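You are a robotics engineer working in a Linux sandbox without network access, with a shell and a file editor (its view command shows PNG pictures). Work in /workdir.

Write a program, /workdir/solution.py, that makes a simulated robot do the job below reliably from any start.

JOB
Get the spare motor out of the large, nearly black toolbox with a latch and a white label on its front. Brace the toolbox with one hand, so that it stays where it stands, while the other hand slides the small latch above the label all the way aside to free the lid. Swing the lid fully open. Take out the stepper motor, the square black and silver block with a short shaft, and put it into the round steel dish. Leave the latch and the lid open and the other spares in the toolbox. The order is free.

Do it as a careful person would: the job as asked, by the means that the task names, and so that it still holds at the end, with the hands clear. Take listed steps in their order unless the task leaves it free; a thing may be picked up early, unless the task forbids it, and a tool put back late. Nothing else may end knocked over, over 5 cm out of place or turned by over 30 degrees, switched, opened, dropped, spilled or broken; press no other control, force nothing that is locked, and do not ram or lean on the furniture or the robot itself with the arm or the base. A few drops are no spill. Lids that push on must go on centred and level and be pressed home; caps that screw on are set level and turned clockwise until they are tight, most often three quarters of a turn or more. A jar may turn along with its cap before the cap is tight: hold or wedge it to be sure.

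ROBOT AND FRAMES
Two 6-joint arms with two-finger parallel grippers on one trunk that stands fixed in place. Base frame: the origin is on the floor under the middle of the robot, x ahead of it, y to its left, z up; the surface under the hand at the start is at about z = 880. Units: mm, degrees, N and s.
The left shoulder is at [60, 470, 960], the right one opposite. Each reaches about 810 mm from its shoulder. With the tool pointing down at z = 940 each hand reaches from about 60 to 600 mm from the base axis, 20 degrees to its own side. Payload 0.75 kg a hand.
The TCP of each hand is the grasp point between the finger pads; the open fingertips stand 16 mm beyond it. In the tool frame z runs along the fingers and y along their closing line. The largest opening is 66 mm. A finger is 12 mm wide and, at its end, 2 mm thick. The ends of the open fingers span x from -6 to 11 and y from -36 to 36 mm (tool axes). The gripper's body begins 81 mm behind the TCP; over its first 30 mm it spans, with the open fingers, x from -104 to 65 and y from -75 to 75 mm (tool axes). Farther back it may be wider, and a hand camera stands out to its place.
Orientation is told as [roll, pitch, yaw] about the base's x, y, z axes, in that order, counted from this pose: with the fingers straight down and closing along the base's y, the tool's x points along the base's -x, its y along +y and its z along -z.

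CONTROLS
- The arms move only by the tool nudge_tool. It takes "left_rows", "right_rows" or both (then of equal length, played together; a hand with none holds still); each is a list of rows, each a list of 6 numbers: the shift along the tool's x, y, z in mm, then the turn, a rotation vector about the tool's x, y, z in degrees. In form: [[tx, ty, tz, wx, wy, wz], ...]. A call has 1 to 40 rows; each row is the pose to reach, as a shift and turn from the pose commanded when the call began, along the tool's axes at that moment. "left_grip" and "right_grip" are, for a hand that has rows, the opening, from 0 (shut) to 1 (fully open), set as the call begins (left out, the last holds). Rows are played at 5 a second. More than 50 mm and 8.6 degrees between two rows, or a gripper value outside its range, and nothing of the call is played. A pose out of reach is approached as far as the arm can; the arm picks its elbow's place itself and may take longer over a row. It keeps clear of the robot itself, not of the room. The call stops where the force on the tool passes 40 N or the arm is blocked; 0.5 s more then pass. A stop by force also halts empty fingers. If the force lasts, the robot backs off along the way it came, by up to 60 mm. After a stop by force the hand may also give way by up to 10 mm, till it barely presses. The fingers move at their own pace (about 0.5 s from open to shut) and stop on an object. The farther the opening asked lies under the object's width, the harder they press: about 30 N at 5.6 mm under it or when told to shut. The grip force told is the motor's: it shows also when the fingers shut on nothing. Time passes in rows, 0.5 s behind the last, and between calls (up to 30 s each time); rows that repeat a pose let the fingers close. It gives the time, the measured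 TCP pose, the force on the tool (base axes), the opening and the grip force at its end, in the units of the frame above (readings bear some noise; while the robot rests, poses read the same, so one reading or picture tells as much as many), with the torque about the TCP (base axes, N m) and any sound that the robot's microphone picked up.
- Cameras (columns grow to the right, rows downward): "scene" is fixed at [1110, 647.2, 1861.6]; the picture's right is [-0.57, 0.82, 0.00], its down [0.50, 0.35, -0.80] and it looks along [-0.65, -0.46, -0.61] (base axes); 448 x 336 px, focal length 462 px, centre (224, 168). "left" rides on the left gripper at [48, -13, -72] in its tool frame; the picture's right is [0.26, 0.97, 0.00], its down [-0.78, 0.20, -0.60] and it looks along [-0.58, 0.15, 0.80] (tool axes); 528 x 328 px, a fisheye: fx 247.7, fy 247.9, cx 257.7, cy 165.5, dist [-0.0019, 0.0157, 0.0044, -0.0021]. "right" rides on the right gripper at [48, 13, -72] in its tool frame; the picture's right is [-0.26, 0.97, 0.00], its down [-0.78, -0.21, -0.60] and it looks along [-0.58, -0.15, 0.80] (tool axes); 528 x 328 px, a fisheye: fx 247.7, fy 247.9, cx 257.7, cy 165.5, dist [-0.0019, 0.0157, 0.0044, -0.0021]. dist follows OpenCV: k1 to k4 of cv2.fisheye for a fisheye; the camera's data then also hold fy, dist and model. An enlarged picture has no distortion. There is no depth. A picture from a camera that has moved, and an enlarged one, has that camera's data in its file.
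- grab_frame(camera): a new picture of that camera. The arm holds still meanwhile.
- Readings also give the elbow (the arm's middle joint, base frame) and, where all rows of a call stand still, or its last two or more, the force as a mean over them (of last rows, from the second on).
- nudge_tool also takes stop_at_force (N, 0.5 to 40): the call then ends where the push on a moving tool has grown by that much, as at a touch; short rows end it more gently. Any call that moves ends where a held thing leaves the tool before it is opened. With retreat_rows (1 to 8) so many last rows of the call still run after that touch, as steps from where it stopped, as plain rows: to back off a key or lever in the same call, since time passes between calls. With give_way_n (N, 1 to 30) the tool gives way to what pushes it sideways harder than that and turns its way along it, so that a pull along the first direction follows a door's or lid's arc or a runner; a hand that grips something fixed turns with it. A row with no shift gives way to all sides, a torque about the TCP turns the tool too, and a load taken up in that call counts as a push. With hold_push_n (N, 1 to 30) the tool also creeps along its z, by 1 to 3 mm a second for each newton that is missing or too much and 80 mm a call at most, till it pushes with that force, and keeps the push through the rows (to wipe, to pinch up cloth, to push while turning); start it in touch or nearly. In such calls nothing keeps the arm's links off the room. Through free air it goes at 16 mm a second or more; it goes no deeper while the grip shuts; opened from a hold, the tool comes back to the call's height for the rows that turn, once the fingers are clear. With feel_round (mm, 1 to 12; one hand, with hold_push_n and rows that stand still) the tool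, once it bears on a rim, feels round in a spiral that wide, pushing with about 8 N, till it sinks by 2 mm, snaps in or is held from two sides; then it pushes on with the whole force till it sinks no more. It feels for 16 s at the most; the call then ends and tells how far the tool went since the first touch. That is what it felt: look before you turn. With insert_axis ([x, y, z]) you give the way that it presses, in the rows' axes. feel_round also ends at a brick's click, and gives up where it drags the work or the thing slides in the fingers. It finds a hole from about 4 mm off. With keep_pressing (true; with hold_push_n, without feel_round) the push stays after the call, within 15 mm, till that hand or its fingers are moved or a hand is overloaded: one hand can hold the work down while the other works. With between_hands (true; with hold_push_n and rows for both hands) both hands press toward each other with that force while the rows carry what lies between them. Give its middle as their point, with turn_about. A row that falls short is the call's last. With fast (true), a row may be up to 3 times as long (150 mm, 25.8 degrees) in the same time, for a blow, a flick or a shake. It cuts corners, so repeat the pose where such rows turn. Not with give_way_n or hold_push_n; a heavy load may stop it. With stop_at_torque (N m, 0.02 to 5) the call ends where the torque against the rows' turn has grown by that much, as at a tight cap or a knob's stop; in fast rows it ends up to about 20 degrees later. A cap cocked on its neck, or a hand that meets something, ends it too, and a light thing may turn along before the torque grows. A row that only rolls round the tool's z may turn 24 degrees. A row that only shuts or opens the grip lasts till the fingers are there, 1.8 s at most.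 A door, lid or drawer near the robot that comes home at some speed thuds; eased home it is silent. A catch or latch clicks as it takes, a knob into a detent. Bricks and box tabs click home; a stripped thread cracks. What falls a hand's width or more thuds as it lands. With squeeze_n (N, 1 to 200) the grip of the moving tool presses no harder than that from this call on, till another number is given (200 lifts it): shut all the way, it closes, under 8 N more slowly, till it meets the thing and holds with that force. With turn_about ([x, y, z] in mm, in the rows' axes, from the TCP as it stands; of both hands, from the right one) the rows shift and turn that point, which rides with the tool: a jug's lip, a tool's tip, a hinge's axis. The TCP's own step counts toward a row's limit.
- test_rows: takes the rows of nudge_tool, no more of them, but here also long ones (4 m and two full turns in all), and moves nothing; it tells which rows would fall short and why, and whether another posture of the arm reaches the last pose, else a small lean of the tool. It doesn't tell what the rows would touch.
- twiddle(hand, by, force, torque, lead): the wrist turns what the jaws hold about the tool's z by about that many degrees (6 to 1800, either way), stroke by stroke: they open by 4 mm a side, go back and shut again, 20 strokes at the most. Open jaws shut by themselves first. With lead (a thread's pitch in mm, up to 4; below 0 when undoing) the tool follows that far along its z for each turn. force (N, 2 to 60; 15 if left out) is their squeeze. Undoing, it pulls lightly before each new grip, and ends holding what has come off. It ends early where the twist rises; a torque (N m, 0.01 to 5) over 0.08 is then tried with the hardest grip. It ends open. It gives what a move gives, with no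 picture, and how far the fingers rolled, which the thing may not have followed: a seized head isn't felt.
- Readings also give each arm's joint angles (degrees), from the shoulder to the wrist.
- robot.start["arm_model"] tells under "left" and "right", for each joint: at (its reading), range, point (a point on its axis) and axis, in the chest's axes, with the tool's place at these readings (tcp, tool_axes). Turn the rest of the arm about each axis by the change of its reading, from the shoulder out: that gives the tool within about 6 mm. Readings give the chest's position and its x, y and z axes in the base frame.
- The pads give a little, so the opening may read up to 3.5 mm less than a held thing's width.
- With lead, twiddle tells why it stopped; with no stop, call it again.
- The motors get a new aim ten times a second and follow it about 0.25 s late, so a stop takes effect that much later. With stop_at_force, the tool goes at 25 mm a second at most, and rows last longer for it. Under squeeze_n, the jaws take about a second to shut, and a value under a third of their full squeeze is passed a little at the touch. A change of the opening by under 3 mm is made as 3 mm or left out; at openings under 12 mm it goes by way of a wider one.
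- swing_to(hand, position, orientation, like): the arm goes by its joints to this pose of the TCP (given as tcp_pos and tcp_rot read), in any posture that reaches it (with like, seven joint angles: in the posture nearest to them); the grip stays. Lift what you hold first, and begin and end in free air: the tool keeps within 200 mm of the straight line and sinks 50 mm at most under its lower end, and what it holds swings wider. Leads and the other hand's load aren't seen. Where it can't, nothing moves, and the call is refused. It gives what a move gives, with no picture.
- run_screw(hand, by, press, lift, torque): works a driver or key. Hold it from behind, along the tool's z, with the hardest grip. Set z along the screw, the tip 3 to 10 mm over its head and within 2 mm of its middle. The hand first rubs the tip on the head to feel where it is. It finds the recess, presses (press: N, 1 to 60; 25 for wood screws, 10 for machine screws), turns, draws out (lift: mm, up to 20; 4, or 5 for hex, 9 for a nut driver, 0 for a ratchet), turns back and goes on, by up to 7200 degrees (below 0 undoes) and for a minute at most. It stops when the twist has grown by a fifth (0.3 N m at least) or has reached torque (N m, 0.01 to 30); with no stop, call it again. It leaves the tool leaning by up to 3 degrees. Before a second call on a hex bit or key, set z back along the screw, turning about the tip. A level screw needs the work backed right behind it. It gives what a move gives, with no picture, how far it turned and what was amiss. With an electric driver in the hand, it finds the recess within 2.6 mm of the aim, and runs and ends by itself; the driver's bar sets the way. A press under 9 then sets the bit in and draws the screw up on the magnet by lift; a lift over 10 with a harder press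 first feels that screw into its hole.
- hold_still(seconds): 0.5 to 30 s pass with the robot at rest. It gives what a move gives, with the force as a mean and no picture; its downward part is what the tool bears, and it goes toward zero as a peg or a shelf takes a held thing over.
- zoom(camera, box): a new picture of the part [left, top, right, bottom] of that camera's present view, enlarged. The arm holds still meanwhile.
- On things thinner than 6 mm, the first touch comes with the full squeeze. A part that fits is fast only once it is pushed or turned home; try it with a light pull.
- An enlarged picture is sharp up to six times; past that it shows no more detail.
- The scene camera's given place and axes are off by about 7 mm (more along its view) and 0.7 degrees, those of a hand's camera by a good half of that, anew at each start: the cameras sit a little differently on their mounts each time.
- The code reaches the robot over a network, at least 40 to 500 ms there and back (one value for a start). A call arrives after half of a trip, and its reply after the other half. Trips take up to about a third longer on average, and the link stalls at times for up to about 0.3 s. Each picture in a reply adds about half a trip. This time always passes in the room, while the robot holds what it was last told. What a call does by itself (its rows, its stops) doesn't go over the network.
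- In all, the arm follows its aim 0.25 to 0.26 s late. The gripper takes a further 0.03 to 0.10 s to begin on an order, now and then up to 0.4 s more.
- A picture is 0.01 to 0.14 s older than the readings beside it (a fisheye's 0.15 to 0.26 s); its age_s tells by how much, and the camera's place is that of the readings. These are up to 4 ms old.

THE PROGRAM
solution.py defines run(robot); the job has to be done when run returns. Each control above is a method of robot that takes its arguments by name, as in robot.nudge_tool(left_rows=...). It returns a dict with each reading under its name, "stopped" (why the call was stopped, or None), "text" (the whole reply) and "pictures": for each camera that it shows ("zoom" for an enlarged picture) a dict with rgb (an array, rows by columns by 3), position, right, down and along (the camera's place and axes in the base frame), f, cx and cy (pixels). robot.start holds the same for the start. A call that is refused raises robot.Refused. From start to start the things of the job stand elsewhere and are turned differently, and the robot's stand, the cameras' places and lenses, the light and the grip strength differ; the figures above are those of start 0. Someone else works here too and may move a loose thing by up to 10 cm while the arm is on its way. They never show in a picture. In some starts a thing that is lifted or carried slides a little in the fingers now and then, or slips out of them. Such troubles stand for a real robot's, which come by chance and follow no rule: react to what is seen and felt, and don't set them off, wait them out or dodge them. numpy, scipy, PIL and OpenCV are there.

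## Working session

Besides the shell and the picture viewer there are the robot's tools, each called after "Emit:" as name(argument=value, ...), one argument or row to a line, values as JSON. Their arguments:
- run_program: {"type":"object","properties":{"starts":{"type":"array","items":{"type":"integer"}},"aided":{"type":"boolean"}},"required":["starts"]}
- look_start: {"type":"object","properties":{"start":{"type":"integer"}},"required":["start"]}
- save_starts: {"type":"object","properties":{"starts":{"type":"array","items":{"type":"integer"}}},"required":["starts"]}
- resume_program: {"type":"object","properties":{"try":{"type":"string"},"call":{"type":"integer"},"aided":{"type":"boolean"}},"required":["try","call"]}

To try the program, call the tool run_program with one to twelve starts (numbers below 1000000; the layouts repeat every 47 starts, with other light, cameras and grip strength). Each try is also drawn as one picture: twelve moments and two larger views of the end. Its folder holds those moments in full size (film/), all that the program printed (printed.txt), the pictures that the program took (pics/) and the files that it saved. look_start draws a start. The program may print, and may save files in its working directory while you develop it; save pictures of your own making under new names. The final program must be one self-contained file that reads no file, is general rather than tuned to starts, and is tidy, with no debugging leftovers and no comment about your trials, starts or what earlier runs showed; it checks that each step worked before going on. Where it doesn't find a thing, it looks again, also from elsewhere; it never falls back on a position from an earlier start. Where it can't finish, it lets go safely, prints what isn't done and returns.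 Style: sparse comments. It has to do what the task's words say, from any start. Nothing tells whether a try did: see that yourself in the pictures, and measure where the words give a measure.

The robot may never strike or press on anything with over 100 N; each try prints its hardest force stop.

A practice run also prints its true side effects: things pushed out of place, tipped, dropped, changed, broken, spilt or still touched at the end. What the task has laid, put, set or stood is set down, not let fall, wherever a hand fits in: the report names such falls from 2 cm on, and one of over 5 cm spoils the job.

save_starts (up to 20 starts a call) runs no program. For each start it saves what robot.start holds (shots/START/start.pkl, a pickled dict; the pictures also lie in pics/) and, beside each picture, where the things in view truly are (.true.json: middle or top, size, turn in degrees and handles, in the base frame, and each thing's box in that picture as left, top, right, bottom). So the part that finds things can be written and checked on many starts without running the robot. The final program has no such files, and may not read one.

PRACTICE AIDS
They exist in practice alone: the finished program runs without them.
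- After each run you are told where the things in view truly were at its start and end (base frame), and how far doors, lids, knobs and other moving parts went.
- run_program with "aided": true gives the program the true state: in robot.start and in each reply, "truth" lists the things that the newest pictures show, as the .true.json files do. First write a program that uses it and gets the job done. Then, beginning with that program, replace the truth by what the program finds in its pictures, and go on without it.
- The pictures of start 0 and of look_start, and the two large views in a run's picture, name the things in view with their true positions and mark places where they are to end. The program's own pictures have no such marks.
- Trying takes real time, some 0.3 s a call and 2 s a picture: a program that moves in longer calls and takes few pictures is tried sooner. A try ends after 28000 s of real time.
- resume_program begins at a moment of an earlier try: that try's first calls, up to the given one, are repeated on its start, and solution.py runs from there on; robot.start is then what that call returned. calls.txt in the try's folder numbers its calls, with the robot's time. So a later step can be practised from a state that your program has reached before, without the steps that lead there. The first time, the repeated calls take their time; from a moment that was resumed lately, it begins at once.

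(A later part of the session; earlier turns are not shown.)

```bash
cd /workdir; cat src/a_geom.py src/b_arm.py
```

```text
"""Open the toolbox and put its stepper motor into the steel dish. Units: mm, degrees, N."""
import contextlib
import functools
import itertools
import math

import cv2
import numpy as np
from scipy.optimize import least_squares
from scipy.spatial.transform import Rotation

TABLE = 880.0
X, Y, Z = np.eye(3)


class Failed(Exception):
    pass


class Stopped(Failed):
    pass


class Lost(Failed):
    pass


class NoWay(Failed):
    pass


# ---------------------------------------------------------------- geometry

def unit(v):
    v = np.asarray(v, float)
    return v / np.linalg.norm(v, axis=-1, keepdims=True)


def turn(rotvec):
    return cv2.Rodrigues(np.radians(np.asarray(rotvec, float)))[0]


def rotvec(R):
    return Rotation.from_matrix(R).as_rotvec(degrees=True)


def pose(R=np.eye(3), p=(0, 0, 0)):
    T = np.eye(4)
    T[:3, :3], T[:3, 3] = R, p
    return T


def flat_pose(x, y, yaw, z=TABLE):
    return pose(turn(yaw * Z), (x, y, z))


def yaw_of(T):
    return math.degrees(math.atan2(T[1, 0], T[0, 0]))


def wrap(angle, period=360):
    return (angle + period / 2) % period - period / 2


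def inv(T):
    return pose(T[:3, :3].T, -T[:3, :3].T @ T[:3, 3])


def apply(T, points):
    return np.asarray(points, float) @ T[:3, :3].T + T[:3, 3]


def shifted(T, shift):
    return pose(T[:3, :3], T[:3, 3] + shift)


def blend(A, B, t):
    R = turn(t * rotvec(B[:3, :3] @ A[:3, :3].T)) @ A[:3, :3]
    return pose(R, (1 - t) * A[:3, 3] + t * B[:3, 3])


def gap(A, B):
    return np.linalg.norm(A[:3, 3] - B[:3, 3]), np.linalg.norm(rotvec(A[:3, :3].T @ B[:3, :3]))


def heading(azimuth):
    return np.array([math.cos(math.radians(azimuth)), math.sin(math.radians(azimuth)), 0.0])


def aimed(azimuth, dip, roll=0.0):
    """Tool axes for fingers that point along an azimuth, dipped below level; at roll 0 they close level."""
    return turn(azimuth * Z) @ turn((90 + dip) * Y) @ turn(roll * Z)


def placed(R, tool_point, at):
    return pose(R, np.asarray(at, float) - R @ tool_point)


def grid(*axes):
    return np.array(list(itertools.product(*axes)), float)


def corners(low, high):
    return grid(*zip(low, high))


def block(T, low, high):
    """An obstacle: a cuboid in the frame T."""
    low, high = np.asarray(low, float), np.asarray(high, float)
    return inv(T @ pose(p=(low + high) / 2)), (high - low) / 2


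def grown(blocks, by):
    return [(frame, half + by) for frame, half in blocks]


def distances(points, blocks):
    least = np.full(len(points), np.inf)
    for frame, half in blocks:
        d = np.abs(apply(frame, points)) - half
        least = np.minimum(least, np.linalg.norm(np.maximum(d, 0), axis=1) + np.minimum(d.max(1), 0))
    return least


def blocked(eye, points, blocks, beyond=np.inf):
    """Whether the rays from the eye through these points meet a block; beyond=1 ends them at the points."""
    hit = np.zeros(len(points), bool)
    for frame, half in blocks:
        start = apply(frame, eye)
        way = apply(frame, points) - start + 1e-9
        ends = np.stack([(-half - start) / way, (half - start) / way])
        hit |= np.maximum(ends.min(0).max(1), 0) < np.minimum(ends.max(0).min(1), beyond)
    return hit

# ---------------------------------------------------------------- arms

UPPER_ARM, UPPER_BEND, FOREARM, HAND = math.hypot(60, 300), math.atan2(60, 300), 300.0, 200.0
JOINT_LOW = np.array([-175, -104, 2, -175, -105, -175.0])
JOINT_HIGH = np.array([175, 70, 178, 175, 126, 175.0])
FRICTION = np.array([0.16, 1.05, 0.46, 0.18, 0.27, 0.18])
STIFFNESS = np.array([2.8, 3.8, 6.5, 0.9, 1.8, 0.15])  # N m a degree
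READ_FRICTION = np.array([0.55, 0.7, 3.8])  # N m
WOBBLE = np.array([0.15, 0.3, 0.2, 0.3, 0.3, 0.4])
TOOL_DOWN = np.diag([-1.0, 1.0, -1.0])
OPEN = 66.0


def rot_z(a):
    c, s = math.cos(a), math.sin(a)
    return np.array([[c, -s, 0], [s, c, 0], [0, 0, 1]])


def rot_y(a):
    c, s = math.cos(a), math.sin(a)
    return np.array([[c, 0, s], [0, 1, 0], [-s, 0, c]])


def awkward(q):
    """Cost of a posture: near a joint's limit, a stretched elbow or a straight wrist."""
    if q is None:
        return math.inf
    room = np.minimum(q - JOINT_LOW, JOINT_HIGH - q).min()
    if room < 6 or q[2] < 26 or q[4] < 11:
        return math.inf
    return sum(max(0.0, over) ** 2 for over in ((20 - room) / 10, (58 - q[2]) / 14, (35 - q[4]) / 12, (abs(q[3]) - 110) / 40))


class Linkage:
    """Kinematics of one arm; side is 1 for the right arm and -1 for its mirror image."""

    def __init__(self, side):
        self.side = side
        self.shoulder = np.array([60.0, -470.0 * side, 960.0])

    def links(self, q):
        q = np.radians(q)
        waist = rot_z(self.side * q[0])
        elbow = self.shoulder + UPPER_ARM * (waist @ rot_y(q[1] + UPPER_BEND))[:, 2]
        fore = waist @ rot_y(q[1] + q[2])
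        wrist = elbow + FOREARM * fore[:, 2]
        R = fore @ rot_z(self.side * q[3]) @ rot_y(q[4]) @ rot_z(self.side * q[5])
        return elbow, wrist, pose(R, wrist + HAND * R[:, 2])

    def fk(self, q):
        return self.links(q)[2]

    def ik(self, T, near=None):
        """Joint angles for a tool pose, elbow up, or None where it is too far."""
        w = T[:3, 3] - HAND * T[:3, 2] - self.shoulder
        c = (w @ w - UPPER_ARM ** 2 - FOREARM ** 2) / (2 * UPPER_ARM * FOREARM)
        if abs(c) > 1:
            return None
        waist, bend = math.atan2(w[1], w[0]), math.acos(c)
        lean = math.atan2(math.hypot(w[0], w[1]), w[2]) - math.atan2(FOREARM * math.sin(bend), UPPER_ARM + FOREARM * c)
        M = (rot_z(waist) @ rot_y(lean + bend)).T @ T[:3, :3]
        pitch = math.acos(max(-1, min(1, M[2, 2])))
        both = [np.degrees([self.side * waist, lean - UPPER_BEND, bend + UPPER_BEND,
                            self.side * math.atan2(k * M[1, 2], k * M[0, 2]), k * pitch,
                            self.side * math.atan2(k * M[2, 1], -k * M[2, 0])]) for k in (1, -1)]
        return both[0] if near is None else min(both, key=lambda q: np.abs(wrap(q - near)[3:5]).sum())

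    def bearing(self, point):
        return math.degrees(math.atan2(point[1] - self.shoulder[1], point[0] - self.shoulder[0]))

    def sag(self, q):
        """How far each joint hangs from its command, friction aside."""
        elbow, wrist, T = self.links(q)
        out = heading(self.side * q[0])
        e, w, t = (out @ (p - self.shoulder) / 1000 for p in (elbow, wrist, T[:3, 3]))
        return np.array([0, 3.6 * e + 1.2 * (t - w) + 0.82, 0.3, 0, 0.7 * (t - w), 0])

    def levers(self, q, point):
        """Metres that this point of the tool moves for a radian of each joint."""
        at = apply(self.fk(q), point)
        return np.array([apply(self.fk(q + d), point) - at for d in 0.01 * np.eye(6)]) / math.radians(0.01) / 1000

    def give(self, q, point):
        """Degrees that each joint gives way for a newton at this point of the tool."""
        return self.levers(q, point) / STIFFNESS[:, None]

    def drag(self, q, direction):
        """The push that friction adds to the force reading while the tool moves this way."""
        levers = self.levers(q, np.zeros(3))[:3]
        return np.linalg.solve(levers, READ_FRICTION * np.sign(np.linalg.solve(levers.T, direction)))


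class Arm(Linkage):
    """One arm, steered in true coordinates, with its sag and joint friction allowed for."""

    def __init__(self, robot, name):
        super().__init__(1 if name == "right" else -1)
        self.robot, self.name, self.partner = robot, name, None
        self.bias, self.friction, self.lead = np.zeros(6), FRICTION.copy(), np.zeros(6)
        self.error_place, self.error_turn = np.eye(4), np.eye(3)
        self.read(robot.start)
        self.aim = self.reading
        self.opening = OPEN

    def read(self, reply):
        R = Rotation.from_euler("xyz", reply[self.name + "_tcp_rot"], degrees=True).as_matrix() @ TOOL_DOWN
        self.reading = pose(R, reply[self.name + "_tcp_pos"])
        joints = np.delete(np.array(reply[self.name + "_joint angles"], float), 2)
        q = self.ik(self.reading, joints)
        self.q = joints if q is None or np.abs(q - joints).max() > 3 else q
        self.width = reply[self.name + "_width"]
        self.force = np.array(reply[self.name + "_ft_force"], float)

    @property
    def tool(self):
        return self.as_true(self.reading)

    def locate(self, tool):
        """Take the tool's true pose from a picture. A part of its error in heading is the whole arm's, and turns its moves."""
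        self.error_turn = tool[:3, :3] @ self.reading[:3, :3].T
        self.error_place = placed(turn(rotvec(self.error_turn) * (0.25, 0.25, 0.6)), self.reading[:3, 3], tool[:3, 3])

    def as_true(self, T):
        return pose(self.error_turn @ T[:3, :3], apply(self.error_place, T[:3, 3]))

    def as_read(self, T):
        return pose(self.error_turn.T @ T[:3, :3], (T[:3, 3] - self.error_place[:3, 3]) @ self.error_place[:3, :3])

    def posture(self, T):
        return self.ik(self.as_read(T))

    def effort(self, poses):
        postures = [self.posture(T) for T in poses]
        worst = max(map(awkward, postures))
        return worst if worst == math.inf or np.abs(np.diff(postures, axis=0)).max(initial=0) < 150 else math.inf

    def eased(self, T, pivot):
        """The pose, leant back toward the shoulder about a point as far as the arm needs."""
        axis = np.cross(heading(self.bearing(pivot)), Z)
        leant = {angle: placed(turn(angle * axis), pivot, pivot) @ T for angle in range(0, 41, 4)}
        return leant[min(leant, key=lambda angle: self.effort([leant[angle]]) + (angle / 9) ** 2)]

    def felt(self, point, direction):
        """How hard this point of the tool pushes along a direction, from how far the joints are held back."""
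        held = wrap(self.ik(self.aim, self.q) - self.q) + self.sag(self.q) - self.bias - self.lead * self.friction
        give = self.give(self.q, point) @ direction / WOBBLE
        return give @ (held / WOBBLE) / (give @ give)

    def play(self, aims, **options):
        """Send commanded poses as rows."""
        for first in range(0, len(aims), 40):
            part = aims[first:first + 40]
            steps = [inv(self.aim) @ T for T in part]
            rows = [[float(v) for v in (*S[:3, 3], *rotvec(S[:3, :3]))] for S in steps]
            reply = self.robot.nudge_tool(**{self.name + "_rows": rows, self.name + "_grip": self.opening / OPEN}, **options)
            self.read(reply)
            self.partner.read(reply)
            self.aim = part[-1]
            if DEBUG: log(self, reply)
            if reply["stopped"]:
                self.aim, self.partner.aim = self.reading, self.partner.reading
                raise Stopped(reply["stopped"])

    def send(self, path):
        """Command these joint positions, one a row where a row can take it."""
        aims, last = [], self.aim
        for q in path:
            T = self.fk(np.clip(q, np.maximum(JOINT_LOW, [-180, -180, 17, -180, -180, -180]) + 1, JOINT_HIGH - 1))
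            far, angle = gap(last, T)
            n = int(max(far / 48, angle / 8.2)) + 1
            aims += [blend(last, T, (k + 1) / n) for k in range(n)]
            last = T
        self.play(aims)

    def hold(self, q, load=0):
        self.lead = np.zeros(6)
        self.send([q - self.sag(q) + self.bias + load] * 2)

    def drive(self, path, load=None):
        """Follow joint positions, leading each joint by its friction.
        In touch with something, a load is given; in free air, the miss at the end corrects the model."""
        led, first = [], self.q
        for before, q in zip([first, *path], path):
            self.lead = np.clip(self.lead + (q - before) / 0.06, -1, 1)
            led.append(q - self.sag(q) + self.lead * self.friction + self.bias + (0 if load is None else load))
        self.send(led)
        if load is None:
            miss = np.clip(path[-1] - self.q, -1, 1)
            telling = (np.abs(self.lead) == 1) & ((miss * self.lead > 0) | ((self.q - first) * self.lead > 0.1))
            self.bias = np.clip(self.bias + 0.5 * miss * telling, -2, 2)
            self.friction = np.clip(self.friction + 0.2 * miss * telling * self.lead, 0.5 * FRICTION, 1.5 * FRICTION)

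    def line(self, targets, pace):
        """Joint positions along straight lines through true poses; pace is mm a row."""
        path, last, q = [], self.reading, self.q
        for target in targets:
            target = self.as_read(target)
            far, angle = gap(last, target)
            n = int(max(far / pace, angle / min(6.0, pace / 2))) + 1
            for k in range(n):
                q = self.ik(blend(last, target, (k + 1) / n), q)
                if q is None or (q < JOINT_LOW).any() or (q > JOINT_HIGH).any():
                    raise NoWay(f"the {self.name} hand cannot reach")
                path.append(q)
            last = target
        return path

    def move(self, *targets, pace=15.0, load=None):
        self.drive(self.line(targets, pace), load)

    def settle(self, target, within=1.5, pace=15.0):
        """Move through free air, and correct until the reading is on the target."""
        for _ in range(4):
            self.move(target, pace=pace)
            if DEBUG>1: print('   settle', (self.tool - target)[:3, 3].round(1))
            if gap(self.tool, target)[0] < within:
                break

    def touch_down(self, target, spare):
        """Sink in short steps, from above the target to at most so far below it, until something bears the tool."""
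        self.move(shifted(target, 24 * Z))
        self.move(shifted(target, 12 * Z), pace=6)
        heights = [self.tool[2, 3]]
        for rise in np.arange(8, -spare - 8, -4):
            self.move(shifted(target, rise * Z), pace=5, load=0)
            heights.append(self.tool[2, 3])
            if DEBUG>1: print('   touch', rise, (self.tool - target)[:3, 3].round(1))
            if len(heights) > 2 and heights[-3] - heights[-1] < 3 and heights[-1] - target[2, 3] - rise > 5:
                return True
        return False

    def grip(self, opening, rows=3, **options):
        self.opening = opening
        self.play([self.aim] * rows, **options)
```

```bash
cd /workdir; cat src/c_view.py src/d_hand.py
```

```text
# ---------------------------------------------------------------- pictures

def camera_pose(picture):
    axes = np.column_stack([picture["right"], picture["down"], picture["along"]])
    return pose(Rotation.from_matrix(axes).as_matrix(), picture["position"])


def pixel(picture, points):
    """Where points in the camera's own frame fall in its whole picture, fisheye or not."""
    p = np.asarray(points, float)
    off = np.hypot(p[..., 0], p[..., 1]) + 1e-9
    scale = np.arctan2(off, p[..., 2]) / off if picture.get("model") == "fisheye" else 1 / np.maximum(p[..., 2], 1)
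    return p[..., :2] * (picture["f"] * scale)[..., None] + (picture["cx"], picture["cy"])


def ramp(value, low, high):
    return np.clip((value - low) / (high - low), 0, 1)


class View:
    """A picture without distortion, and the pose of the camera that took it."""

    def __init__(self, picture, camera):
        self.rgb = np.asarray(picture["rgb"]).astype(np.float32)
        self.f, self.centre = picture["f"], np.array([picture["cx"], picture["cy"]]) - 0.5
        self.camera = camera
        self.size = np.array(self.rgb.shape[1::-1])
        self.light = cv2.GaussianBlur(self.rgb.mean(2), (0, 0), 0.8)
        self.tone = np.log(self.light + 12)
        soft = cv2.GaussianBlur(self.rgb, (0, 0), 1.2) + 8
        self.warmth = np.log(soft[..., 0] / soft[..., 2])
        self.hidden = np.zeros(self.light.shape, np.uint8)

    def project(self, points):
        p = (np.asarray(points, float) - self.camera[:3, 3]) @ self.camera[:3, :3]
        return self.centre + self.f * p[..., :2] / np.maximum(p[..., 2:], 1)

    def rays(self, uv):
        d = (np.asarray(uv, float) - self.centre) / self.f
        return np.concatenate([d, np.ones_like(d[..., :1])], -1) @ self.camera[:3, :3].T

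    def on_level(self, uv, height):
        d = self.rays(uv)
        return self.camera[:3, 3] + d * (height - self.camera[2, 3]) / d[..., 2:]

    def scale(self, point):
        """Pixels to a millimetre at this point."""
        return self.f / max((point - self.camera[:3, 3]) @ self.camera[:3, 2], 1)

    def sample(self, image, uv):
        flat = np.asarray(uv, np.float32).reshape(-1, 2)
        padded = np.resize(flat, (-(-len(flat) // 1024), 1024, 2))
        values = cv2.remap(image, padded, None, cv2.INTER_LINEAR, borderMode=cv2.BORDER_REPLICATE)
        return values.ravel()[:len(flat)].reshape(np.shape(uv)[:-1])

    def at(self, image, points, unseen):
        """What an image of this view holds at points in the room."""
        uv = self.project(points)
        return np.where(self.shows(uv), self.sample(image, uv), unseen)

    def against_wood(self):
        """Tone and warmth, counted from those of the bare table: the warm, bright part of the picture."""
        seen = self.hidden == 0
        tone, warmth = self.tone[seen], self.warmth[seen]
        bright = tone > np.percentile(tone, 97) - 0.6
        bare = bright & (warmth >= np.percentile(warmth[bright], 85) - 0.12)
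        return self.tone - np.median(tone[bare]), self.warmth - np.median(warmth[bare])

    def woody(self):
        tone, warmth = self.against_wood
        return ramp(warmth, -0.2, -0.08) * ramp(tone, -0.8, -0.5)

    def glow(self):
        """Brightness, with what is greyer than wood toned down."""
        return self.light * np.exp(np.clip(self.against_wood[1], -0.4, 0))

    def silver(self):
        """Brightness, with what is greyer than wood toned up."""
        return self.light * np.exp(-2.5 * np.clip(self.against_wood[1], -0.25, 0.05))

    def shows(self, uv):
        return ((uv > 1) & (uv < self.size - 2)).all(-1) & (self.sample(self.hidden, uv) == 0)

    def hide(self, points, margin=0):
        """Leave out what lies behind the convex hull of these points."""
        hull = cv2.convexHull(np.clip(self.project(points), -9000, 9000).round().astype(np.int32))
        cv2.fillConvexPoly(self.hidden, hull, 255)
        if margin:
            cv2.polylines(self.hidden, [hull], True, 255, 2 * int(margin))

    def normals(self, edges):
        """Picture points of model edges, and unit normals toward their brighter side."""
        uv = self.project(edges[:, 0])
        along = unit(self.project(edges[:, 0] + edges[:, 1]) - uv + 1e-9)
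        normal = np.stack([-along[:, 1], along[:, 0]], -1)
        side = ((self.project(edges[:, 0] + edges[:, 2]) - uv) * normal).sum(-1)
        return uv, normal * np.where(side < 0, -1, 1)[:, None]

    def match(self, edges, reach, contrast, cue):
        """Look across each edge for a step up in the image named by cue; "relief" takes a step either way.
        Gives points, normals and which were found."""
        uv, normal = self.normals(edges)
        offsets = np.arange(-reach - 2, reach + 2.1, 0.5)
        lines = uv[:, None] + offsets[:, None] * normal[:, None]
        profile = self.sample(self.light if cue == "relief" else getattr(self, cue), lines)
        step = profile[:, 6:] - profile[:, :-6]
        step = np.abs(step) if cue == "relief" else step
        offsets, rows = offsets[3:-3], np.arange(len(uv))
        relative = step / ((profile[:, 6:] + profile[:, :-6]) / 2 + 12)
        weight = self.shows(lines[:, 3:-3]) * (1 - 0.4 * (offsets / (reach + 1)) ** 2)
        k = 1 + np.argmax((np.sqrt(np.maximum(step, 0) * np.maximum(relative, 0)) * weight)[:, 1:-1], 1)
        a, b, c = step[rows, k - 1], step[rows, k], step[rows, k + 1]
        at = offsets[k] + 0.25 * np.clip((a - c) / np.minimum(a - 2 * b + c, -1e-6), -2, 2)
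        found = (relative[rows, k] > contrast) & self.shows(uv) & (weight[rows, k] > 0)
        return uv + at[:, None] * normal, normal, found


def edge(a, b, brighter, count):
    """Samples of a straight edge: rows of point, direction and the way to its brighter side."""
    a, b = np.asarray(a, float), np.asarray(b, float)
    t = (np.arange(count) + 1.0)[:, None] / (count + 1)
    return np.stack([a + t * (b - a), np.tile(unit(b - a), (count, 1)), np.tile(unit(brighter), (count, 1))], 1)


def outline(points, counts):
    """Edges of a flat polygon that is brighter than what is around it."""
    middle = np.mean(points, 0)
    return np.concatenate([edge(a, b, middle - (a + b) / 2, n) for a, b, n in zip(points, np.roll(points, -1, 0), counts)])


def circle(radius, height, count):
    out = np.array([heading(a) for a in np.linspace(0, 360, count, endpoint=False)])
    return np.stack([radius * out + height * Z, np.cross(Z, out), out], 1)


def cuboid_edges(low, high, spacing):
    """The twelve edges of a dark cuboid."""
    middle = np.add(low, high) / 2
    return np.concatenate([edge(a, b, np.sign((a + b) / 2 - middle), max(1, round(np.abs(b - a).max() / spacing)))
                           for a, b in itertools.combinations(corners(low, high), 2) if np.count_nonzero(a - b) == 1])


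def moved(T, edges):
    out = edges @ T[:3, :3].T
    out[:, 0] += T[:3, 3]
    return out


def on_steps(view, edges, contrast, within, cue):
    """For each edge, whether it shows and whether it lies on a step in the picture."""
    target, _, found = view.match(edges, round(2 * within), contrast, cue)
    uv = view.project(edges[:, 0])
    return view.shows(uv), found & (np.linalg.norm(target - uv, axis=1) < within)


def fit_edges(view, model, x, spread, reaches, contrast, within=1.5, cue="light"):
    """Fit the parameters of model(x) -> edges to the picture; spread is how far each may be from zero.
    Gives the parameters, and which edges show and which fit."""
    x, prior = np.array(x, float), np.diag(1 / np.square(spread))
    for reach in reaches:
        target, normal, found = view.match(model(x), max(2, round(reach)), contrast, cue)
        if found.sum() < 6:
            break

        def misses(x):
            return ((view.project(model(x)[:, 0]) - target) * normal).sum(1)[found]

        for leeway in (0.9, 0.6, 0.4, 0.3):
            r = misses(x)
            J = np.stack([(misses(x + d) - r) / 0.01 for d in 0.01 * np.eye(len(x))], 1)
            w = 1 / (1 + (r / max(0.6, leeway * reach)) ** 2) ** 2 / max(1, reach / 3) ** 2
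            x -= np.linalg.solve(J.T @ (w[:, None] * J) + prior, J.T @ (w * r) + prior @ x)
    return x, *on_steps(view, model(x), contrast, within, cue)


def share(shown, good):
    return good.sum() / (shown.sum() + 0.3 * (~shown).sum() + 1)


def nudged(T, x):
    """A pose shifted by x[:3] and turned by x[3:] about its own origin."""
    return pose(turn(x[3:6]) @ T[:3, :3], T[:3, 3] + x[:3])


# ---------------------------------------------------------------- hands

TIP_X, TIP_Z = 3.75, 16.0
TIP = np.array([TIP_X, 0, TIP_Z])
HAND_PARTS = (((-22, -75, -103), (22, 75, -72)), ((-32, -75, -101), (32, 75, -88)), ((-110, -25, -140), (-35, 25, -96)),
              ((38, -23, -92), (65, 23, -72)), ((-35, -35, -215), (35, 35, -103)))
LINK_RADIUS = 40.0
PARKED = np.array([0, -19, 91, 0, 109, 0.0])


def finger_section(back, side, opening=OPEN):
    """Corners of a finger's cross-section, so far behind its tip."""
    low, high = -1.3 - 0.339 * back, 8.8 + 0.205 * back + 0.4 * min(max(back - 50, 0), 20)
    inner, outer = opening / 2 + 0.09 * back, opening / 2 + min(1.6 + 0.424 * back, 27)
    return np.array([[x, side * y, TIP_Z - back] for x, y in ((low, inner), (high, inner), (high, outer), (low, outer))])


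def finger_outline():
    parts = []
    for side in (-1, 1):
        tip, base = finger_section(0, side), finger_section(24, side)
        parts += [edge(tip[0], base[0], -X, 14), edge(tip[0], tip[1], Z, 10), edge(tip[2], base[2], X, 14)]
    return np.concatenate(parts)


def finger_hulls(opening):
    return [np.r_[finger_section(a, side, opening), finger_section(b, side, opening)]
            for side in (-1, 1) for a, b in ((0, 50), (50, 70), (70, 80))]


@functools.lru_cache(None)
def hand_points(opening):
    points = [finger_section(back, side, opening) for side in (-1, 1) for back in range(0, 89, 4)]
    for low, high in HAND_PARTS:
        lattice = grid(*(np.linspace(a, b, int((b - a) / 18) + 2) for a, b in zip(low, high)))
        points.append(lattice[((lattice == low) | (lattice == high)).any(1)])
    return np.concatenate(points)


class Hand(Arm):
    """An arm with its gripper's shape and its camera."""

    def __init__(self, robot, name):
        super().__init__(robot, name)
        self.lens = robot.start["pictures"][name]
        self.camera = self.mount = inv(self.reading) @ camera_pose(self.lens)
        self.calibrated, self.cargo = False, np.zeros((0, 3))
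        free = np.zeros(self.lens["rgb"].shape[:2], np.uint8)
        free[1:-1, 20:-20] = 255
        for hull in finger_hulls(OPEN):
            between = np.concatenate([a + t * (hull - a) for a in hull for t in (0, 0.5)])
            cv2.fillConvexPoly(free, cv2.convexHull(pixel(self.lens, apply(inv(self.camera), between)).astype(np.int32)), 0)
        self.field = cv2.distanceTransform(free, cv2.DIST_L2, 3)

    def blocks(self, q=None):
        """The arm as obstacles."""
        elbow, wrist, T = self.links(self.q if q is None else q)
        T, r = self.as_true(T), LINK_RADIUS
        reach = self.opening / 2
        parts = [block(T, low, high) for low, high in HAND_PARTS]
        parts += [block(T, (-14, -reach - 16, -20), (16, reach + 16, 16)), block(T, (-28, -reach - 27, -72), (31, reach + 27, -20))]
        for a, b in ((self.shoulder, elbow), (elbow, wrist)):
            along = unit(b - a)
            across = unit(np.cross(along, Z + 1e-3 * X))
            parts.append(block(pose(np.column_stack([along, across, np.cross(along, across)]), a), (-r, -r, -r), (310 + r, r, r)))
        return parts

    def clearance(self, q, obstacles, opening=None, behind=None):
        """Least distance from the obstacles and the table of the arm and its cargo, or of what lies behind the tips."""
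        elbow, wrist, T = self.links(q)
        points = np.r_[hand_points(round(self.opening if opening is None else opening)), self.cargo]
        points = apply(self.as_true(T), points if behind is None else points[points[:, 2] < TIP_Z - behind])
        spine = elbow + np.linspace(0, 1, 9)[:, None] * (wrist - elbow)
        points, radius = np.r_[points, spine], np.r_[np.zeros(len(points)), np.full(len(spine), LINK_RADIUS)]
        return (np.minimum(distances(points, obstacles), points[:, 2] - TABLE) - radius).min()

    def room(self, poses, obstacles, opening=None, behind=None):
        return min(self.clearance(self.posture(T), obstacles, opening, behind) for T in poses)

    def swing(self, a, b, pace):
        """Joint positions from a to b, eased at both ends."""
        far = sum(gap(self.fk(a + t * (b - a)), self.fk(a + (t + 0.25) * (b - a)))[0] for t in (0, 0.25, 0.5, 0.75))
        n = int(1.5 * max(far, 6 * np.abs(b - a).max()) / pace) + 2
        return [a + (b - a) * t * t * (3 - 2 * t) for t in np.arange(1, n + 1) / n]

    def travel(self, goal, obstacles, pace=40.0):
        """Go to a posture through free air, by way of raised ones if need be."""
        def raised(q, by):
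            return q + by * np.array([0, -1, 0.25, 0, 0, 0])

        start = self.q
        ends = [self.clearance(q, obstacles) for q in (start, goal)]
        routes = [[raised(start, a)] * (a > 0) + [raised(goal, b)] * (b > 0)
                  for a, b in sorted(itertools.product((0, 12, 25, 45), repeat=2), key=sum)]
        routes += [[raised(start, a), PARKED, raised(goal, a)] for a in (12, 25)]
        for margin in (45, 30, 18):
            for route in routes:
                stops = [start, *route, goal]
                path = [q for a, b in zip(stops, stops[1:]) for q in self.swing(a, b, pace)]
                tips = np.array([self.fk(q)[:3, 3] for q in path])
                needed = np.minimum(margin, np.minimum(*(end - 2 + 0.2 * np.linalg.norm(tips - self.fk(q)[:3, 3], axis=1)
                                                         for end, q in zip(ends, (start, goal)))))
                if all(self.clearance(q, obstacles) >= need for q, need in zip(path, needed)):
                    return self.drive(path)
        raise NoWay(f"the {self.name} hand finds no free way")

    def hide_from(self, view):
        for frame, half in self.blocks():
            points = apply(inv(frame), corners(-half, half))
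            if (apply(inv(view.camera), points)[:, 2] > 20).all():
                view.hide(points)

    def sees(self, tool, points):
        """How far inside the camera's free field, in pixels, the points lie with the tool at this pose."""
        uv = pixel(self.lens, apply(inv(tool @ self.camera), points))
        u, v = np.clip(uv, 0, np.array(self.field.shape[::-1]) - 1).astype(int).T
        return self.field[v, u].min(0)

    def look(self, points, margin=0.15, hide=True):
        """An enlarged picture of these points."""
        uv = pixel(self.lens, apply(inv(self.tool @ self.camera), points))
        size = np.array(self.lens["rgb"].shape[1::-1])
        middle, half = (uv.max(0) + uv.min(0)) / 2, np.maximum(np.ptp(uv, axis=0) * (0.5 + margin), 44)
        low = np.clip(middle - half, 0, size - 88)
        high = np.clip(middle + half, low + 88, size)
        reply = self.robot.zoom(camera=self.name, box=[float(v) for v in (*low, *high)])
        picture = reply["pictures"]["zoom"]
        self.reading = camera_pose(picture) @ inv(self.mount)
        self.q = self.ik(self.reading, self.q)
        view = View(picture, self.tool @ self.camera)
        for hull in (finger_hulls(self.width) + [self.cargo] * bool(len(self.cargo))) * hide:
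            view.hide(apply(self.tool, hull), 3 + view.f / 150)
        if DEBUG: keep(self, view, reply)
        return view

    def look_around(self):
        return self.look(apply(self.tool @ self.camera, [[-200, -70, 100], [200, 70, 100]]), 0)

    def calibrate(self):
        """Find where the camera sits on its mount from the open fingertips, seen against the table."""
        outline = finger_outline()
        view = self.look(apply(self.tool, outline[:, 0]), 0.2, hide=False)
        view.camera = self.camera
        uv, normal = view.normals(outline)
        guesses = grid(range(-10, 11), range(-10, 11), range(-10, 11, 2)) @ self.camera[:3, :3].T
        uv = view.project(outline[::2, 0] - guesses[:, None])
        step = view.sample(view.tone, uv + 4 * normal[::2]) - view.sample(view.tone, uv - 4 * normal[::2])
        start = np.r_[guesses[np.clip(step, -0.3, 0.6).sum(1).argmax()], 0, 0, 0]
        x, _, good = fit_edges(view, lambda x: moved(self.camera @ inv(nudged(self.camera, x)), outline),
                               start, [5, 5, 5, 0.1, 0.1, 0.1], (8, 4, 2), 0.3)
        if DEBUG: print('calib', self.name, x[:3].round(1), good.reshape(2, -1).mean(1))
        if good.reshape(2, -1).mean(1).min() > 0.85:
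            self.camera, self.calibrated = nudged(self.camera, x), True
```

```bash
cd /workdir; cat src/e_things.py src/f_motor.py
```

```text
# ---------------------------------------------------------------- the toolbox (x along it, front toward -y)

BODY = ((-115, -63, 0), (115, 67, 88))
LID = ((-115, -63, 88), (115, 67, 105))
LID_OUTLINE = ((-115, -63, 88), (115, 67, 98))
WALLS = (((-115, -63, 0), (-112, 67, 88)), ((112, -63, 0), (115, 67, 88)), ((-115, -63, 0), (115, -60, 88)),
         ((-115, 64, 0), (115, 67, 88)), ((-7, -63, 0), (-3, 67, 66)))
FLOOR = 3.0
FITTINGS = ((-86, -78, 73), (37, -63, 96))
HINGE = np.array([0, 69.6, 88])
LABEL = np.array([[-35, -63.2, 53.6], [35, -63.2, 53.6], [35, -63.2, 33.6], [-35, -63.2, 33.6]])
RIDGE_HALF, LATCH_TRAVEL, LID_OPEN = 2.2, 26.0, 96.0
BENCH = grid(np.arange(180, 760, 12), np.arange(-450, 560, 12), [TABLE])
PRINTER = block(pose(), (630, -900, TABLE), (1100, -190, 1260))  # with the sweep of its door
REVERSED = flat_pose(0, 4, 180, 0)


def near(T, reach, step=12):
    offsets = grid(np.arange(-reach, reach + 1, step), np.arange(-reach, reach + 1, step), [0])
    return (*T[:2, 3], TABLE) + offsets[np.linalg.norm(offsets, axis=1) <= reach + step / 2]


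def lid_pose(angle):
    return placed(turn(-angle * X), HINGE, HINGE)


def box_edges(lid, spacing):
    return np.r_[cuboid_edges(*BODY, spacing), moved(lid_pose(lid), cuboid_edges(*LID_OUTLINE, spacing))]


def box_corners(lid):
    return np.r_[corners(*BODY), apply(lid_pose(lid), corners(*LID))]


def silhouette(view, box, lid):
    edges = box_edges(lid, 9)
    solids = [block(np.eye(4), *BODY), block(lid_pose(lid), *LID_OUTLINE)]
    return edges[~blocked(apply(inv(box), view.camera[:3, 3]), edges[:, 0] + 1.5 * edges[:, 2], solids)]


def search_box(view, lid, places, yaws):
    """The likeliest poses of a dark shape like the toolbox, best first."""
    tone = view.against_wood[0]
    unlike = np.maximum(view.woody, ramp(tone, -0.3, 0))
    edges = box_edges(lid, 55) if lid else cuboid_edges(BODY[0], LID_OUTLINE[1], 45)
    core = grid(np.linspace(-90, 90, 5), (-38, 0, 42), (30, 70))
    places = places[view.at(unlike, places + 50 * Z, 0) < 0.8]
    found = []
    for yaw in yaws * bool(len(places)):
        R = turn(yaw * Z)
        inside, outside, middle = (view.at(unlike, places[:, None] + points @ R.T, unseen) for points, unseen in
                                   ((edges[:, 0] - 11 * edges[:, 2], 0.1), (edges[:, 0] + 13 * edges[:, 2], 0), (core, 0.2)))
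        score = (outside * (1 - inside)).mean(1) - 0.8 * inside.mean(1) - 0.5 * middle.mean(1)
        found += [(score[k], flat_pose(*places[k, :2], yaw)) for k in np.argsort(-score)[:3]]
    best = []
    for _, box in sorted(found, key=lambda item: -item[0]):
        if all(gap(box, other)[0] > 40 or abs(wrap(yaw_of(box) - yaw_of(other), 180)) > 25 for other in best):
            best.append(box)
    return best[:3]


def fit_box(view, box, lid):
    """Fit the toolbox's outline. Gives the share of the outline that is seen and fits, and the pose."""
    middle = pose(p=(0, 0, 60))
    start, x, scale = box @ middle, np.zeros(6), view.scale(box[:3, 3])
    for reaches in ((28, 20), (14, 9), (6, 4)):
        edges = moved(inv(middle), silhouette(view, nudged(start, x) @ inv(middle), lid))
        x, shown, good = fit_edges(view, lambda x: moved(nudged(start, x), edges), x, [40, 40, 20, 1.2, 1.2, 10],
                                   scale * np.array(reaches), 0.18, max(1.5, 3 * scale), "glow")
    return share(shown, good), nudged(start, x) @ inv(middle)


def box_evidence(view, box, lid):
    """How much of the outline lies on a step from dark to bright, less what has wood on its inside."""
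    edges = moved(box, silhouette(view, box, lid))
    good = on_steps(view, edges, 0.18, max(1.5, 3 * view.scale(box[:3, 3])), "glow")[1]
    return good.sum() - 2 * view.at(view.woody, edges[:, 0] - 7 * edges[:, 2], 0).sum()


def fit_body(view, box, lid, pivot):
    """Fit the outline of the open toolbox's body, given the true height of a point in it."""
    start, x, scale = pose(box[:3, :3], pivot), np.zeros(6), view.scale(pivot)
    solids, edges = [block(box, *BODY), block(box @ lid_pose(lid), *LID)], moved(box, cuboid_edges(*BODY, 4))
    clear = [~blocked(view.camera[:3, 3], edges[:, 0] + d * edges[:, 2], solids) for d in (1.5, 7)]
    edges = moved(inv(start), edges[clear[0] & clear[1]])
    x, shown, good = fit_edges(view, lambda x: moved(nudged(start, x), edges), x, [12, 12, 0.05, 0.12, 0.12, 4],
                               scale * np.array([13, 9, 5, 3, 2]), 0.18, max(1.5, 1.5 * scale), "glow")
    return good.sum() / (shown.sum() + 8), nudged(start, x) @ inv(start) @ box


def find_box(view, lid, places, yaws):
    fits = [fit_box(view, box, lid) for box in search_box(view, lid, places, list(yaws))]
    return max(fits, key=lambda fit: fit[0], default=(0.0, None))


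def levelled(view, seen):
    """A thing's pose on the table, with the camera turned so that the thing stands level."""
    seen = placed(turn(np.degrees(np.cross(seen[:3, 2], Z))), view.camera[:3, 3], view.camera[:3, 3]) @ seen
    return flat_pose(*seen[:2, 3], yaw_of(seen))


def label_evidence(view, box):
    """Above zero where the label is seen in its place, below where it should be and is not."""
    middle = apply(box, LABEL.mean(0))
    on, beside = (view.at(view.tone, apply(box, grid(xs, [-63], (40, 44, 48))), np.nan)
                  for xs in (np.arange(-24, 25, 8), (-85, -70, -55, 55, 70, 85)))
    if unit(view.camera[:3, 3] - middle) @ -box[:3, 1] < 0.25 or np.isnan(on).mean() > 0.3 or np.isnan(beside).mean() > 0.6:
        return 0.0
    return np.nanpercentile(on, 70) - np.nanmedian(beside) - 0.55


def find_label(view, box):
    """The toolbox's pose as its label shows it, or None."""
    want = view.project(apply(box, LABEL))
    area = cv2.contourArea(want.astype(np.float32))
    low, high = np.percentile(view.tone, [10, 99.5])
    quads = []
    for level in (0.3, 0.45, 0.6, 0.75, 0.88):
        bright = ((view.tone > low + level * (high - low)) & (view.hidden == 0)).astype(np.uint8)
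        for contour in cv2.findContours(bright, cv2.RETR_LIST, cv2.CHAIN_APPROX_SIMPLE)[0]:
            hull = cv2.convexHull(contour)
            if len(hull) >= 4 and 0.4 * area < cv2.contourArea(contour) < 2.5 * area:
                quad = cv2.approxPolyN(hull, 4).reshape(-1, 2).astype(float)
                quads += [np.roll(q, k, 0) for q in (quad, quad[::-1]) for k in range(4) if len(q) == 4]
    quads.sort(key=lambda q: np.abs(q - q.mean(0) - want + want.mean(0)).mean())
    middle = LABEL.mean(0)
    label, shape = box @ pose(p=middle), LABEL - middle
    edges = outline(shape, (24, 12, 24, 12))
    starts = [least_squares(lambda x: np.r_[(view.project(apply(nudged(label, x), shape)) - quad).ravel(), x[3:] / 3], np.zeros(6)).x
              for quad in quads[:4]]
    for x, reaches in [(x, (6, 3, 2)) for x in starts] + [(np.zeros(6), (24, 12, 6, 3, 2))]:
        x, shown, good = fit_edges(view, lambda x: moved(nudged(label, x), edges), x, [200, 200, 200, 8, 8, 8], reaches, 0.25)
        if good.sum() > 0.88 * shown.sum() and min(side.sum() for side in np.split(good, (24, 36, 60))) >= 3:
            return nudged(label, x) @ pose(p=-middle)
    return None


def latch_scores(view, box, offsets):
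    def at(image, points):
        return view.at(image, apply(box, offsets[:, None, None] * X + points), np.nan)

    score = 0
    for x, y, low, high in ((-11, -73.5, 74, 94), (11, -73.5, 74, 94), (-11, -69.5, 78, 91), (-2.2, -73.5, 76, 90), (-2.2, -78.5, 76, 90),
                            (2.2, -78.5, 76, 90)):
        line = grid([x], [y], np.arange(low, high))
        aside = 1.5 * X / np.linalg.norm(np.diff(view.project(apply(box, [line[0], line[0] + X])), axis=0))
        score += np.minimum(np.abs(np.nan_to_num(at(view.tone, line + aside) - at(view.tone, line - aside)).mean(1)), 0.2)
    for z in (73, 94.5):
        line = grid(np.arange(-10, 11), [-73.5], [z])
        score += np.minimum(np.abs(np.nan_to_num(at(view.tone, line + 1.5 * Z) - at(view.tone, line - 1.5 * Z))), 0.25).mean(1)
    face = at(view.tone / 2 - 2 * view.warmth, np.r_[grid(np.arange(-10, 11), [-73.5], np.arange(75, 96, 2)), grid([-11], [-72, -71], np.arange(75, 95))])
    return score + np.nan_to_num(np.clip(face - np.nanmedian(face), -0.3, 0.3)).mean(1)


def latch_offset(view, box):
    """How far the latch stands aside, from the edges of its paler, bluer plate and of its thumb ridge."""
    offsets = np.arange(-2, LATCH_TRAVEL + 3, 0.25)
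    return offsets[latch_scores(view, box, offsets).argmax()]


# ---------------------------------------------------------------- the dish

DISH_RADIUS, DISH_HEIGHT, DISH_FLOOR = 75.0, 42.0, 11.0


def search_rim(view, place):
    """The place near this one where the dish's rim meets the most contrast."""
    spots, rim = np.concatenate([near(pose(p=place), 30, 3) + dz * Z for dz in (-11, 0, 11)]), circle(DISH_RADIUS, DISH_HEIGHT, 48)
    aside = max(2.5, 1.5 / view.scale(place)) * rim[:, 2]
    tone, warmth = (view.at(image, spots[:, None] + rim[:, 0] + aside, np.nan) - view.at(image, spots[:, None] + rim[:, 0] - aside, np.nan)
                    for image in (view.tone, view.warmth))
    return spots[np.nan_to_num(np.clip(np.abs(tone) + 2 * warmth, 0, 0.4), nan=0.15).mean(1).argmax()]


def find_dish(view, places):
    """A grey round thing with the dish's rim. Gives the share of the rim that fits, and the dish's place."""
    tone, warmth = view.against_wood
    steel = ramp(-warmth, 0.06, 0.22) * ramp(tone, -1.0, -0.6)
    inside = np.concatenate([circle(r, DISH_HEIGHT, n)[:, 0] for r, n in ((20, 6), (42, 12), (62, 18))])
    around = circle(DISH_RADIUS + 17, DISH_HEIGHT, 24)[:, 0]
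    score = view.at(steel, places[:, None] + inside, 0.3).mean(1) - view.at(steel, places[:, None] + around, 0.2).mean(1)
    rim, fits = circle(DISH_RADIUS - 0.5, DISH_HEIGHT, 72), [(0.0, None)]
    for _ in range(4):
        place = places[score.argmax()]
        if score.max() < 0.22:
            break
        score[np.linalg.norm(places - place, axis=1) < 45] = 0
        scale = view.scale(place)
        for start, reaches in ((pose(p=place), (14, 8, 4, 2)), (pose(p=search_rim(view, place)), (6, 4, 2))):
            x, shown, good = fit_edges(view, lambda x: moved(nudged(start, x), rim), np.zeros(6), [40, 40, 6, 1, 1, 0.1],
                                       scale * np.array(reaches), 0.08, max(1.5, 2.5 * scale), "relief")
            fits.append((share(shown, good), nudged(start, x)))
    return max(fits, key=lambda fit: fit[0])


# ---------------------------------------------------------------- the motor (origin in its face, z along its shaft)

MOTOR = ((-17.5, -17.5, -36), (17.5, 17.5, 0))
MOTOR_BLACK = ((-17, -17, -35.8), (17, 17, -7))
MOTOR_HULL = np.r_[corners(*MOTOR), [[0, 0, 22]]]
MOTOR_MIDDLE = np.array([0, 0, -18.0])


def face_edges(count):
    return np.concatenate([moved(pose(turn(a * Z)), edge((17.7, -15, 0), (17.7, 15, 0), -X, count)) for a in (0, 90, 180, 270)])


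def peaks(scores, places, yaws, period, count):
    """Poses at the highest of the scores by yaw and place, kept apart."""
    for _ in range(count):
        i, k = np.unravel_index(scores.argmax(), scores.shape)
        yield pose(turn(yaws[i] * Z), places[k])
        far = np.linalg.norm(places - places[k], axis=1)
        scores -= 0.15 * (far < 14) + 9 * np.outer(np.abs(wrap(yaws - yaws[i], period)) < 14, far < 5)


def search_face(view, places):
    """The likeliest poses of the motor's silver face at these places."""
    shine, edges, yaws, scores = np.log(view.silver + 12), face_edges(5), np.arange(0, 90, 9), []
    for yaw in yaws:
        inside, outside = (view.at(shine, places[:, None] + (edges[:, 0] + d * edges[:, 2]) @ turn(yaw * Z).T, np.nan) for d in (3, -3))
        sides = np.nan_to_num(np.clip(inside - outside, -0.3, 0.6), nan=0.15).reshape(-1, 4, 5).mean(2)
        scores.append(sides.mean(1) + sides.min(1))
    return list(peaks(np.array(scores), places, yaws, 90, 10))


def fit_face(view, face):
    edges, scale = face_edges(16), view.scale(face[:3, 3])
    x, shown, good = fit_edges(view, lambda x: moved(nudged(face, x), edges), np.zeros(6), [12, 12, 12, 1.0, 1.0, 8],
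                               scale * np.array([4, 2.5, 1.2, 0.8]), 0.15, max(1.5, 0.5 * scale), "silver")
    return share(shown, good), nudged(face, x)


def lying(motor):
    return motor[2, 2] < 0.5


def resting(middle, yaw, on_side):
    """The motor's pose, upright or on a side, with its middle here."""
    return placed(turn(yaw * Z) @ turn(90 * on_side * X), MOTOR_MIDDLE, middle)


def black_outlines(view, motor):
    """Two outlines of a lying motor's black part: all of it, and its upper side alone, as the others may mirror the table."""
    eye, edges = apply(inv(motor), view.camera[:3, 3]), cuboid_edges(*MOTOR_BLACK, 3)
    capped, upper = edges[:, 0, 2] == MOTOR_BLACK[1][2], edges[:, 0, 1] == MOTOR_BLACK[1][1]
    beside = edges[:, 0] + 1.5 * edges[:, 2]
    shown, outer = ~blocked(eye, beside, [block(np.eye(4), *MOTOR)], 1), ~blocked(eye, beside, [block(np.eye(4), *MOTOR_BLACK)])
    edges[capped, 2] = Z
    return edges[shown & (capped | outer)], edges[upper] * [[1, 1, 1], [1, 1, 1], [1, 0, 1]]


def fit_side(view, motor, edges):
    """Fit an outline of a lying motor; the fit counts for less without the silver cap at its end."""
    scale = view.scale(motor[:3, 3])
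    x, shown, good = fit_edges(view, lambda x: moved(nudged(motor, x), edges), np.zeros(6), [15, 15, 4, 0.5, 0.5, 8],
                               scale * np.array([9, 5, 2.5, 1.5]), 0.18, max(1.5, 1.2 * scale))
    motor = nudged(motor, x)
    cap, black, behind = (np.log(np.median(view.at(view.silver, apply(motor, grid(range(-12, 13, 3), [17], [z])), 0)) + 12)
                          for z in (-3.5, -20, -39.5))
    return share(shown, good) * (0.6 + 0.4 * ramp(cap - behind, 0, 0.15)) * ramp(cap - black, 0.1, 0.4), motor


def search_side(view, middles, yaws):
    """The likeliest poses of a small dark block on a bright ground, with its middle at one of these places."""
    dark = ramp(-view.against_wood[0], 0.45, 0.9)
    inside, around = (view.at(dark, middles[:, None] + circle(r, 17, 16)[:, 0], unseen).mean(1) for r, unseen in ((12, 0), (32, 0.3)))
    return [resting(spot[:3, 3], yaw, True) for spot in peaks((inside - around)[None], middles, np.zeros(1), 360, 4) for yaw in yaws]


def find_standing(view, floors, expected):
    """The motor upright at one of these places. Gives the share of its face's outline that fits, and its pose."""
    return max((fit_face(view, face) for face in search_face(view, floors + 36 * Z) + expected), key=lambda fit: fit[0])


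def find_lying(view, floors, yaws):
    return max((fit_side(view, motor, edges) for motor in search_side(view, floors + 18 * Z, yaws)
                for edges in black_outlines(view, motor)), key=lambda fit: fit[0])
```

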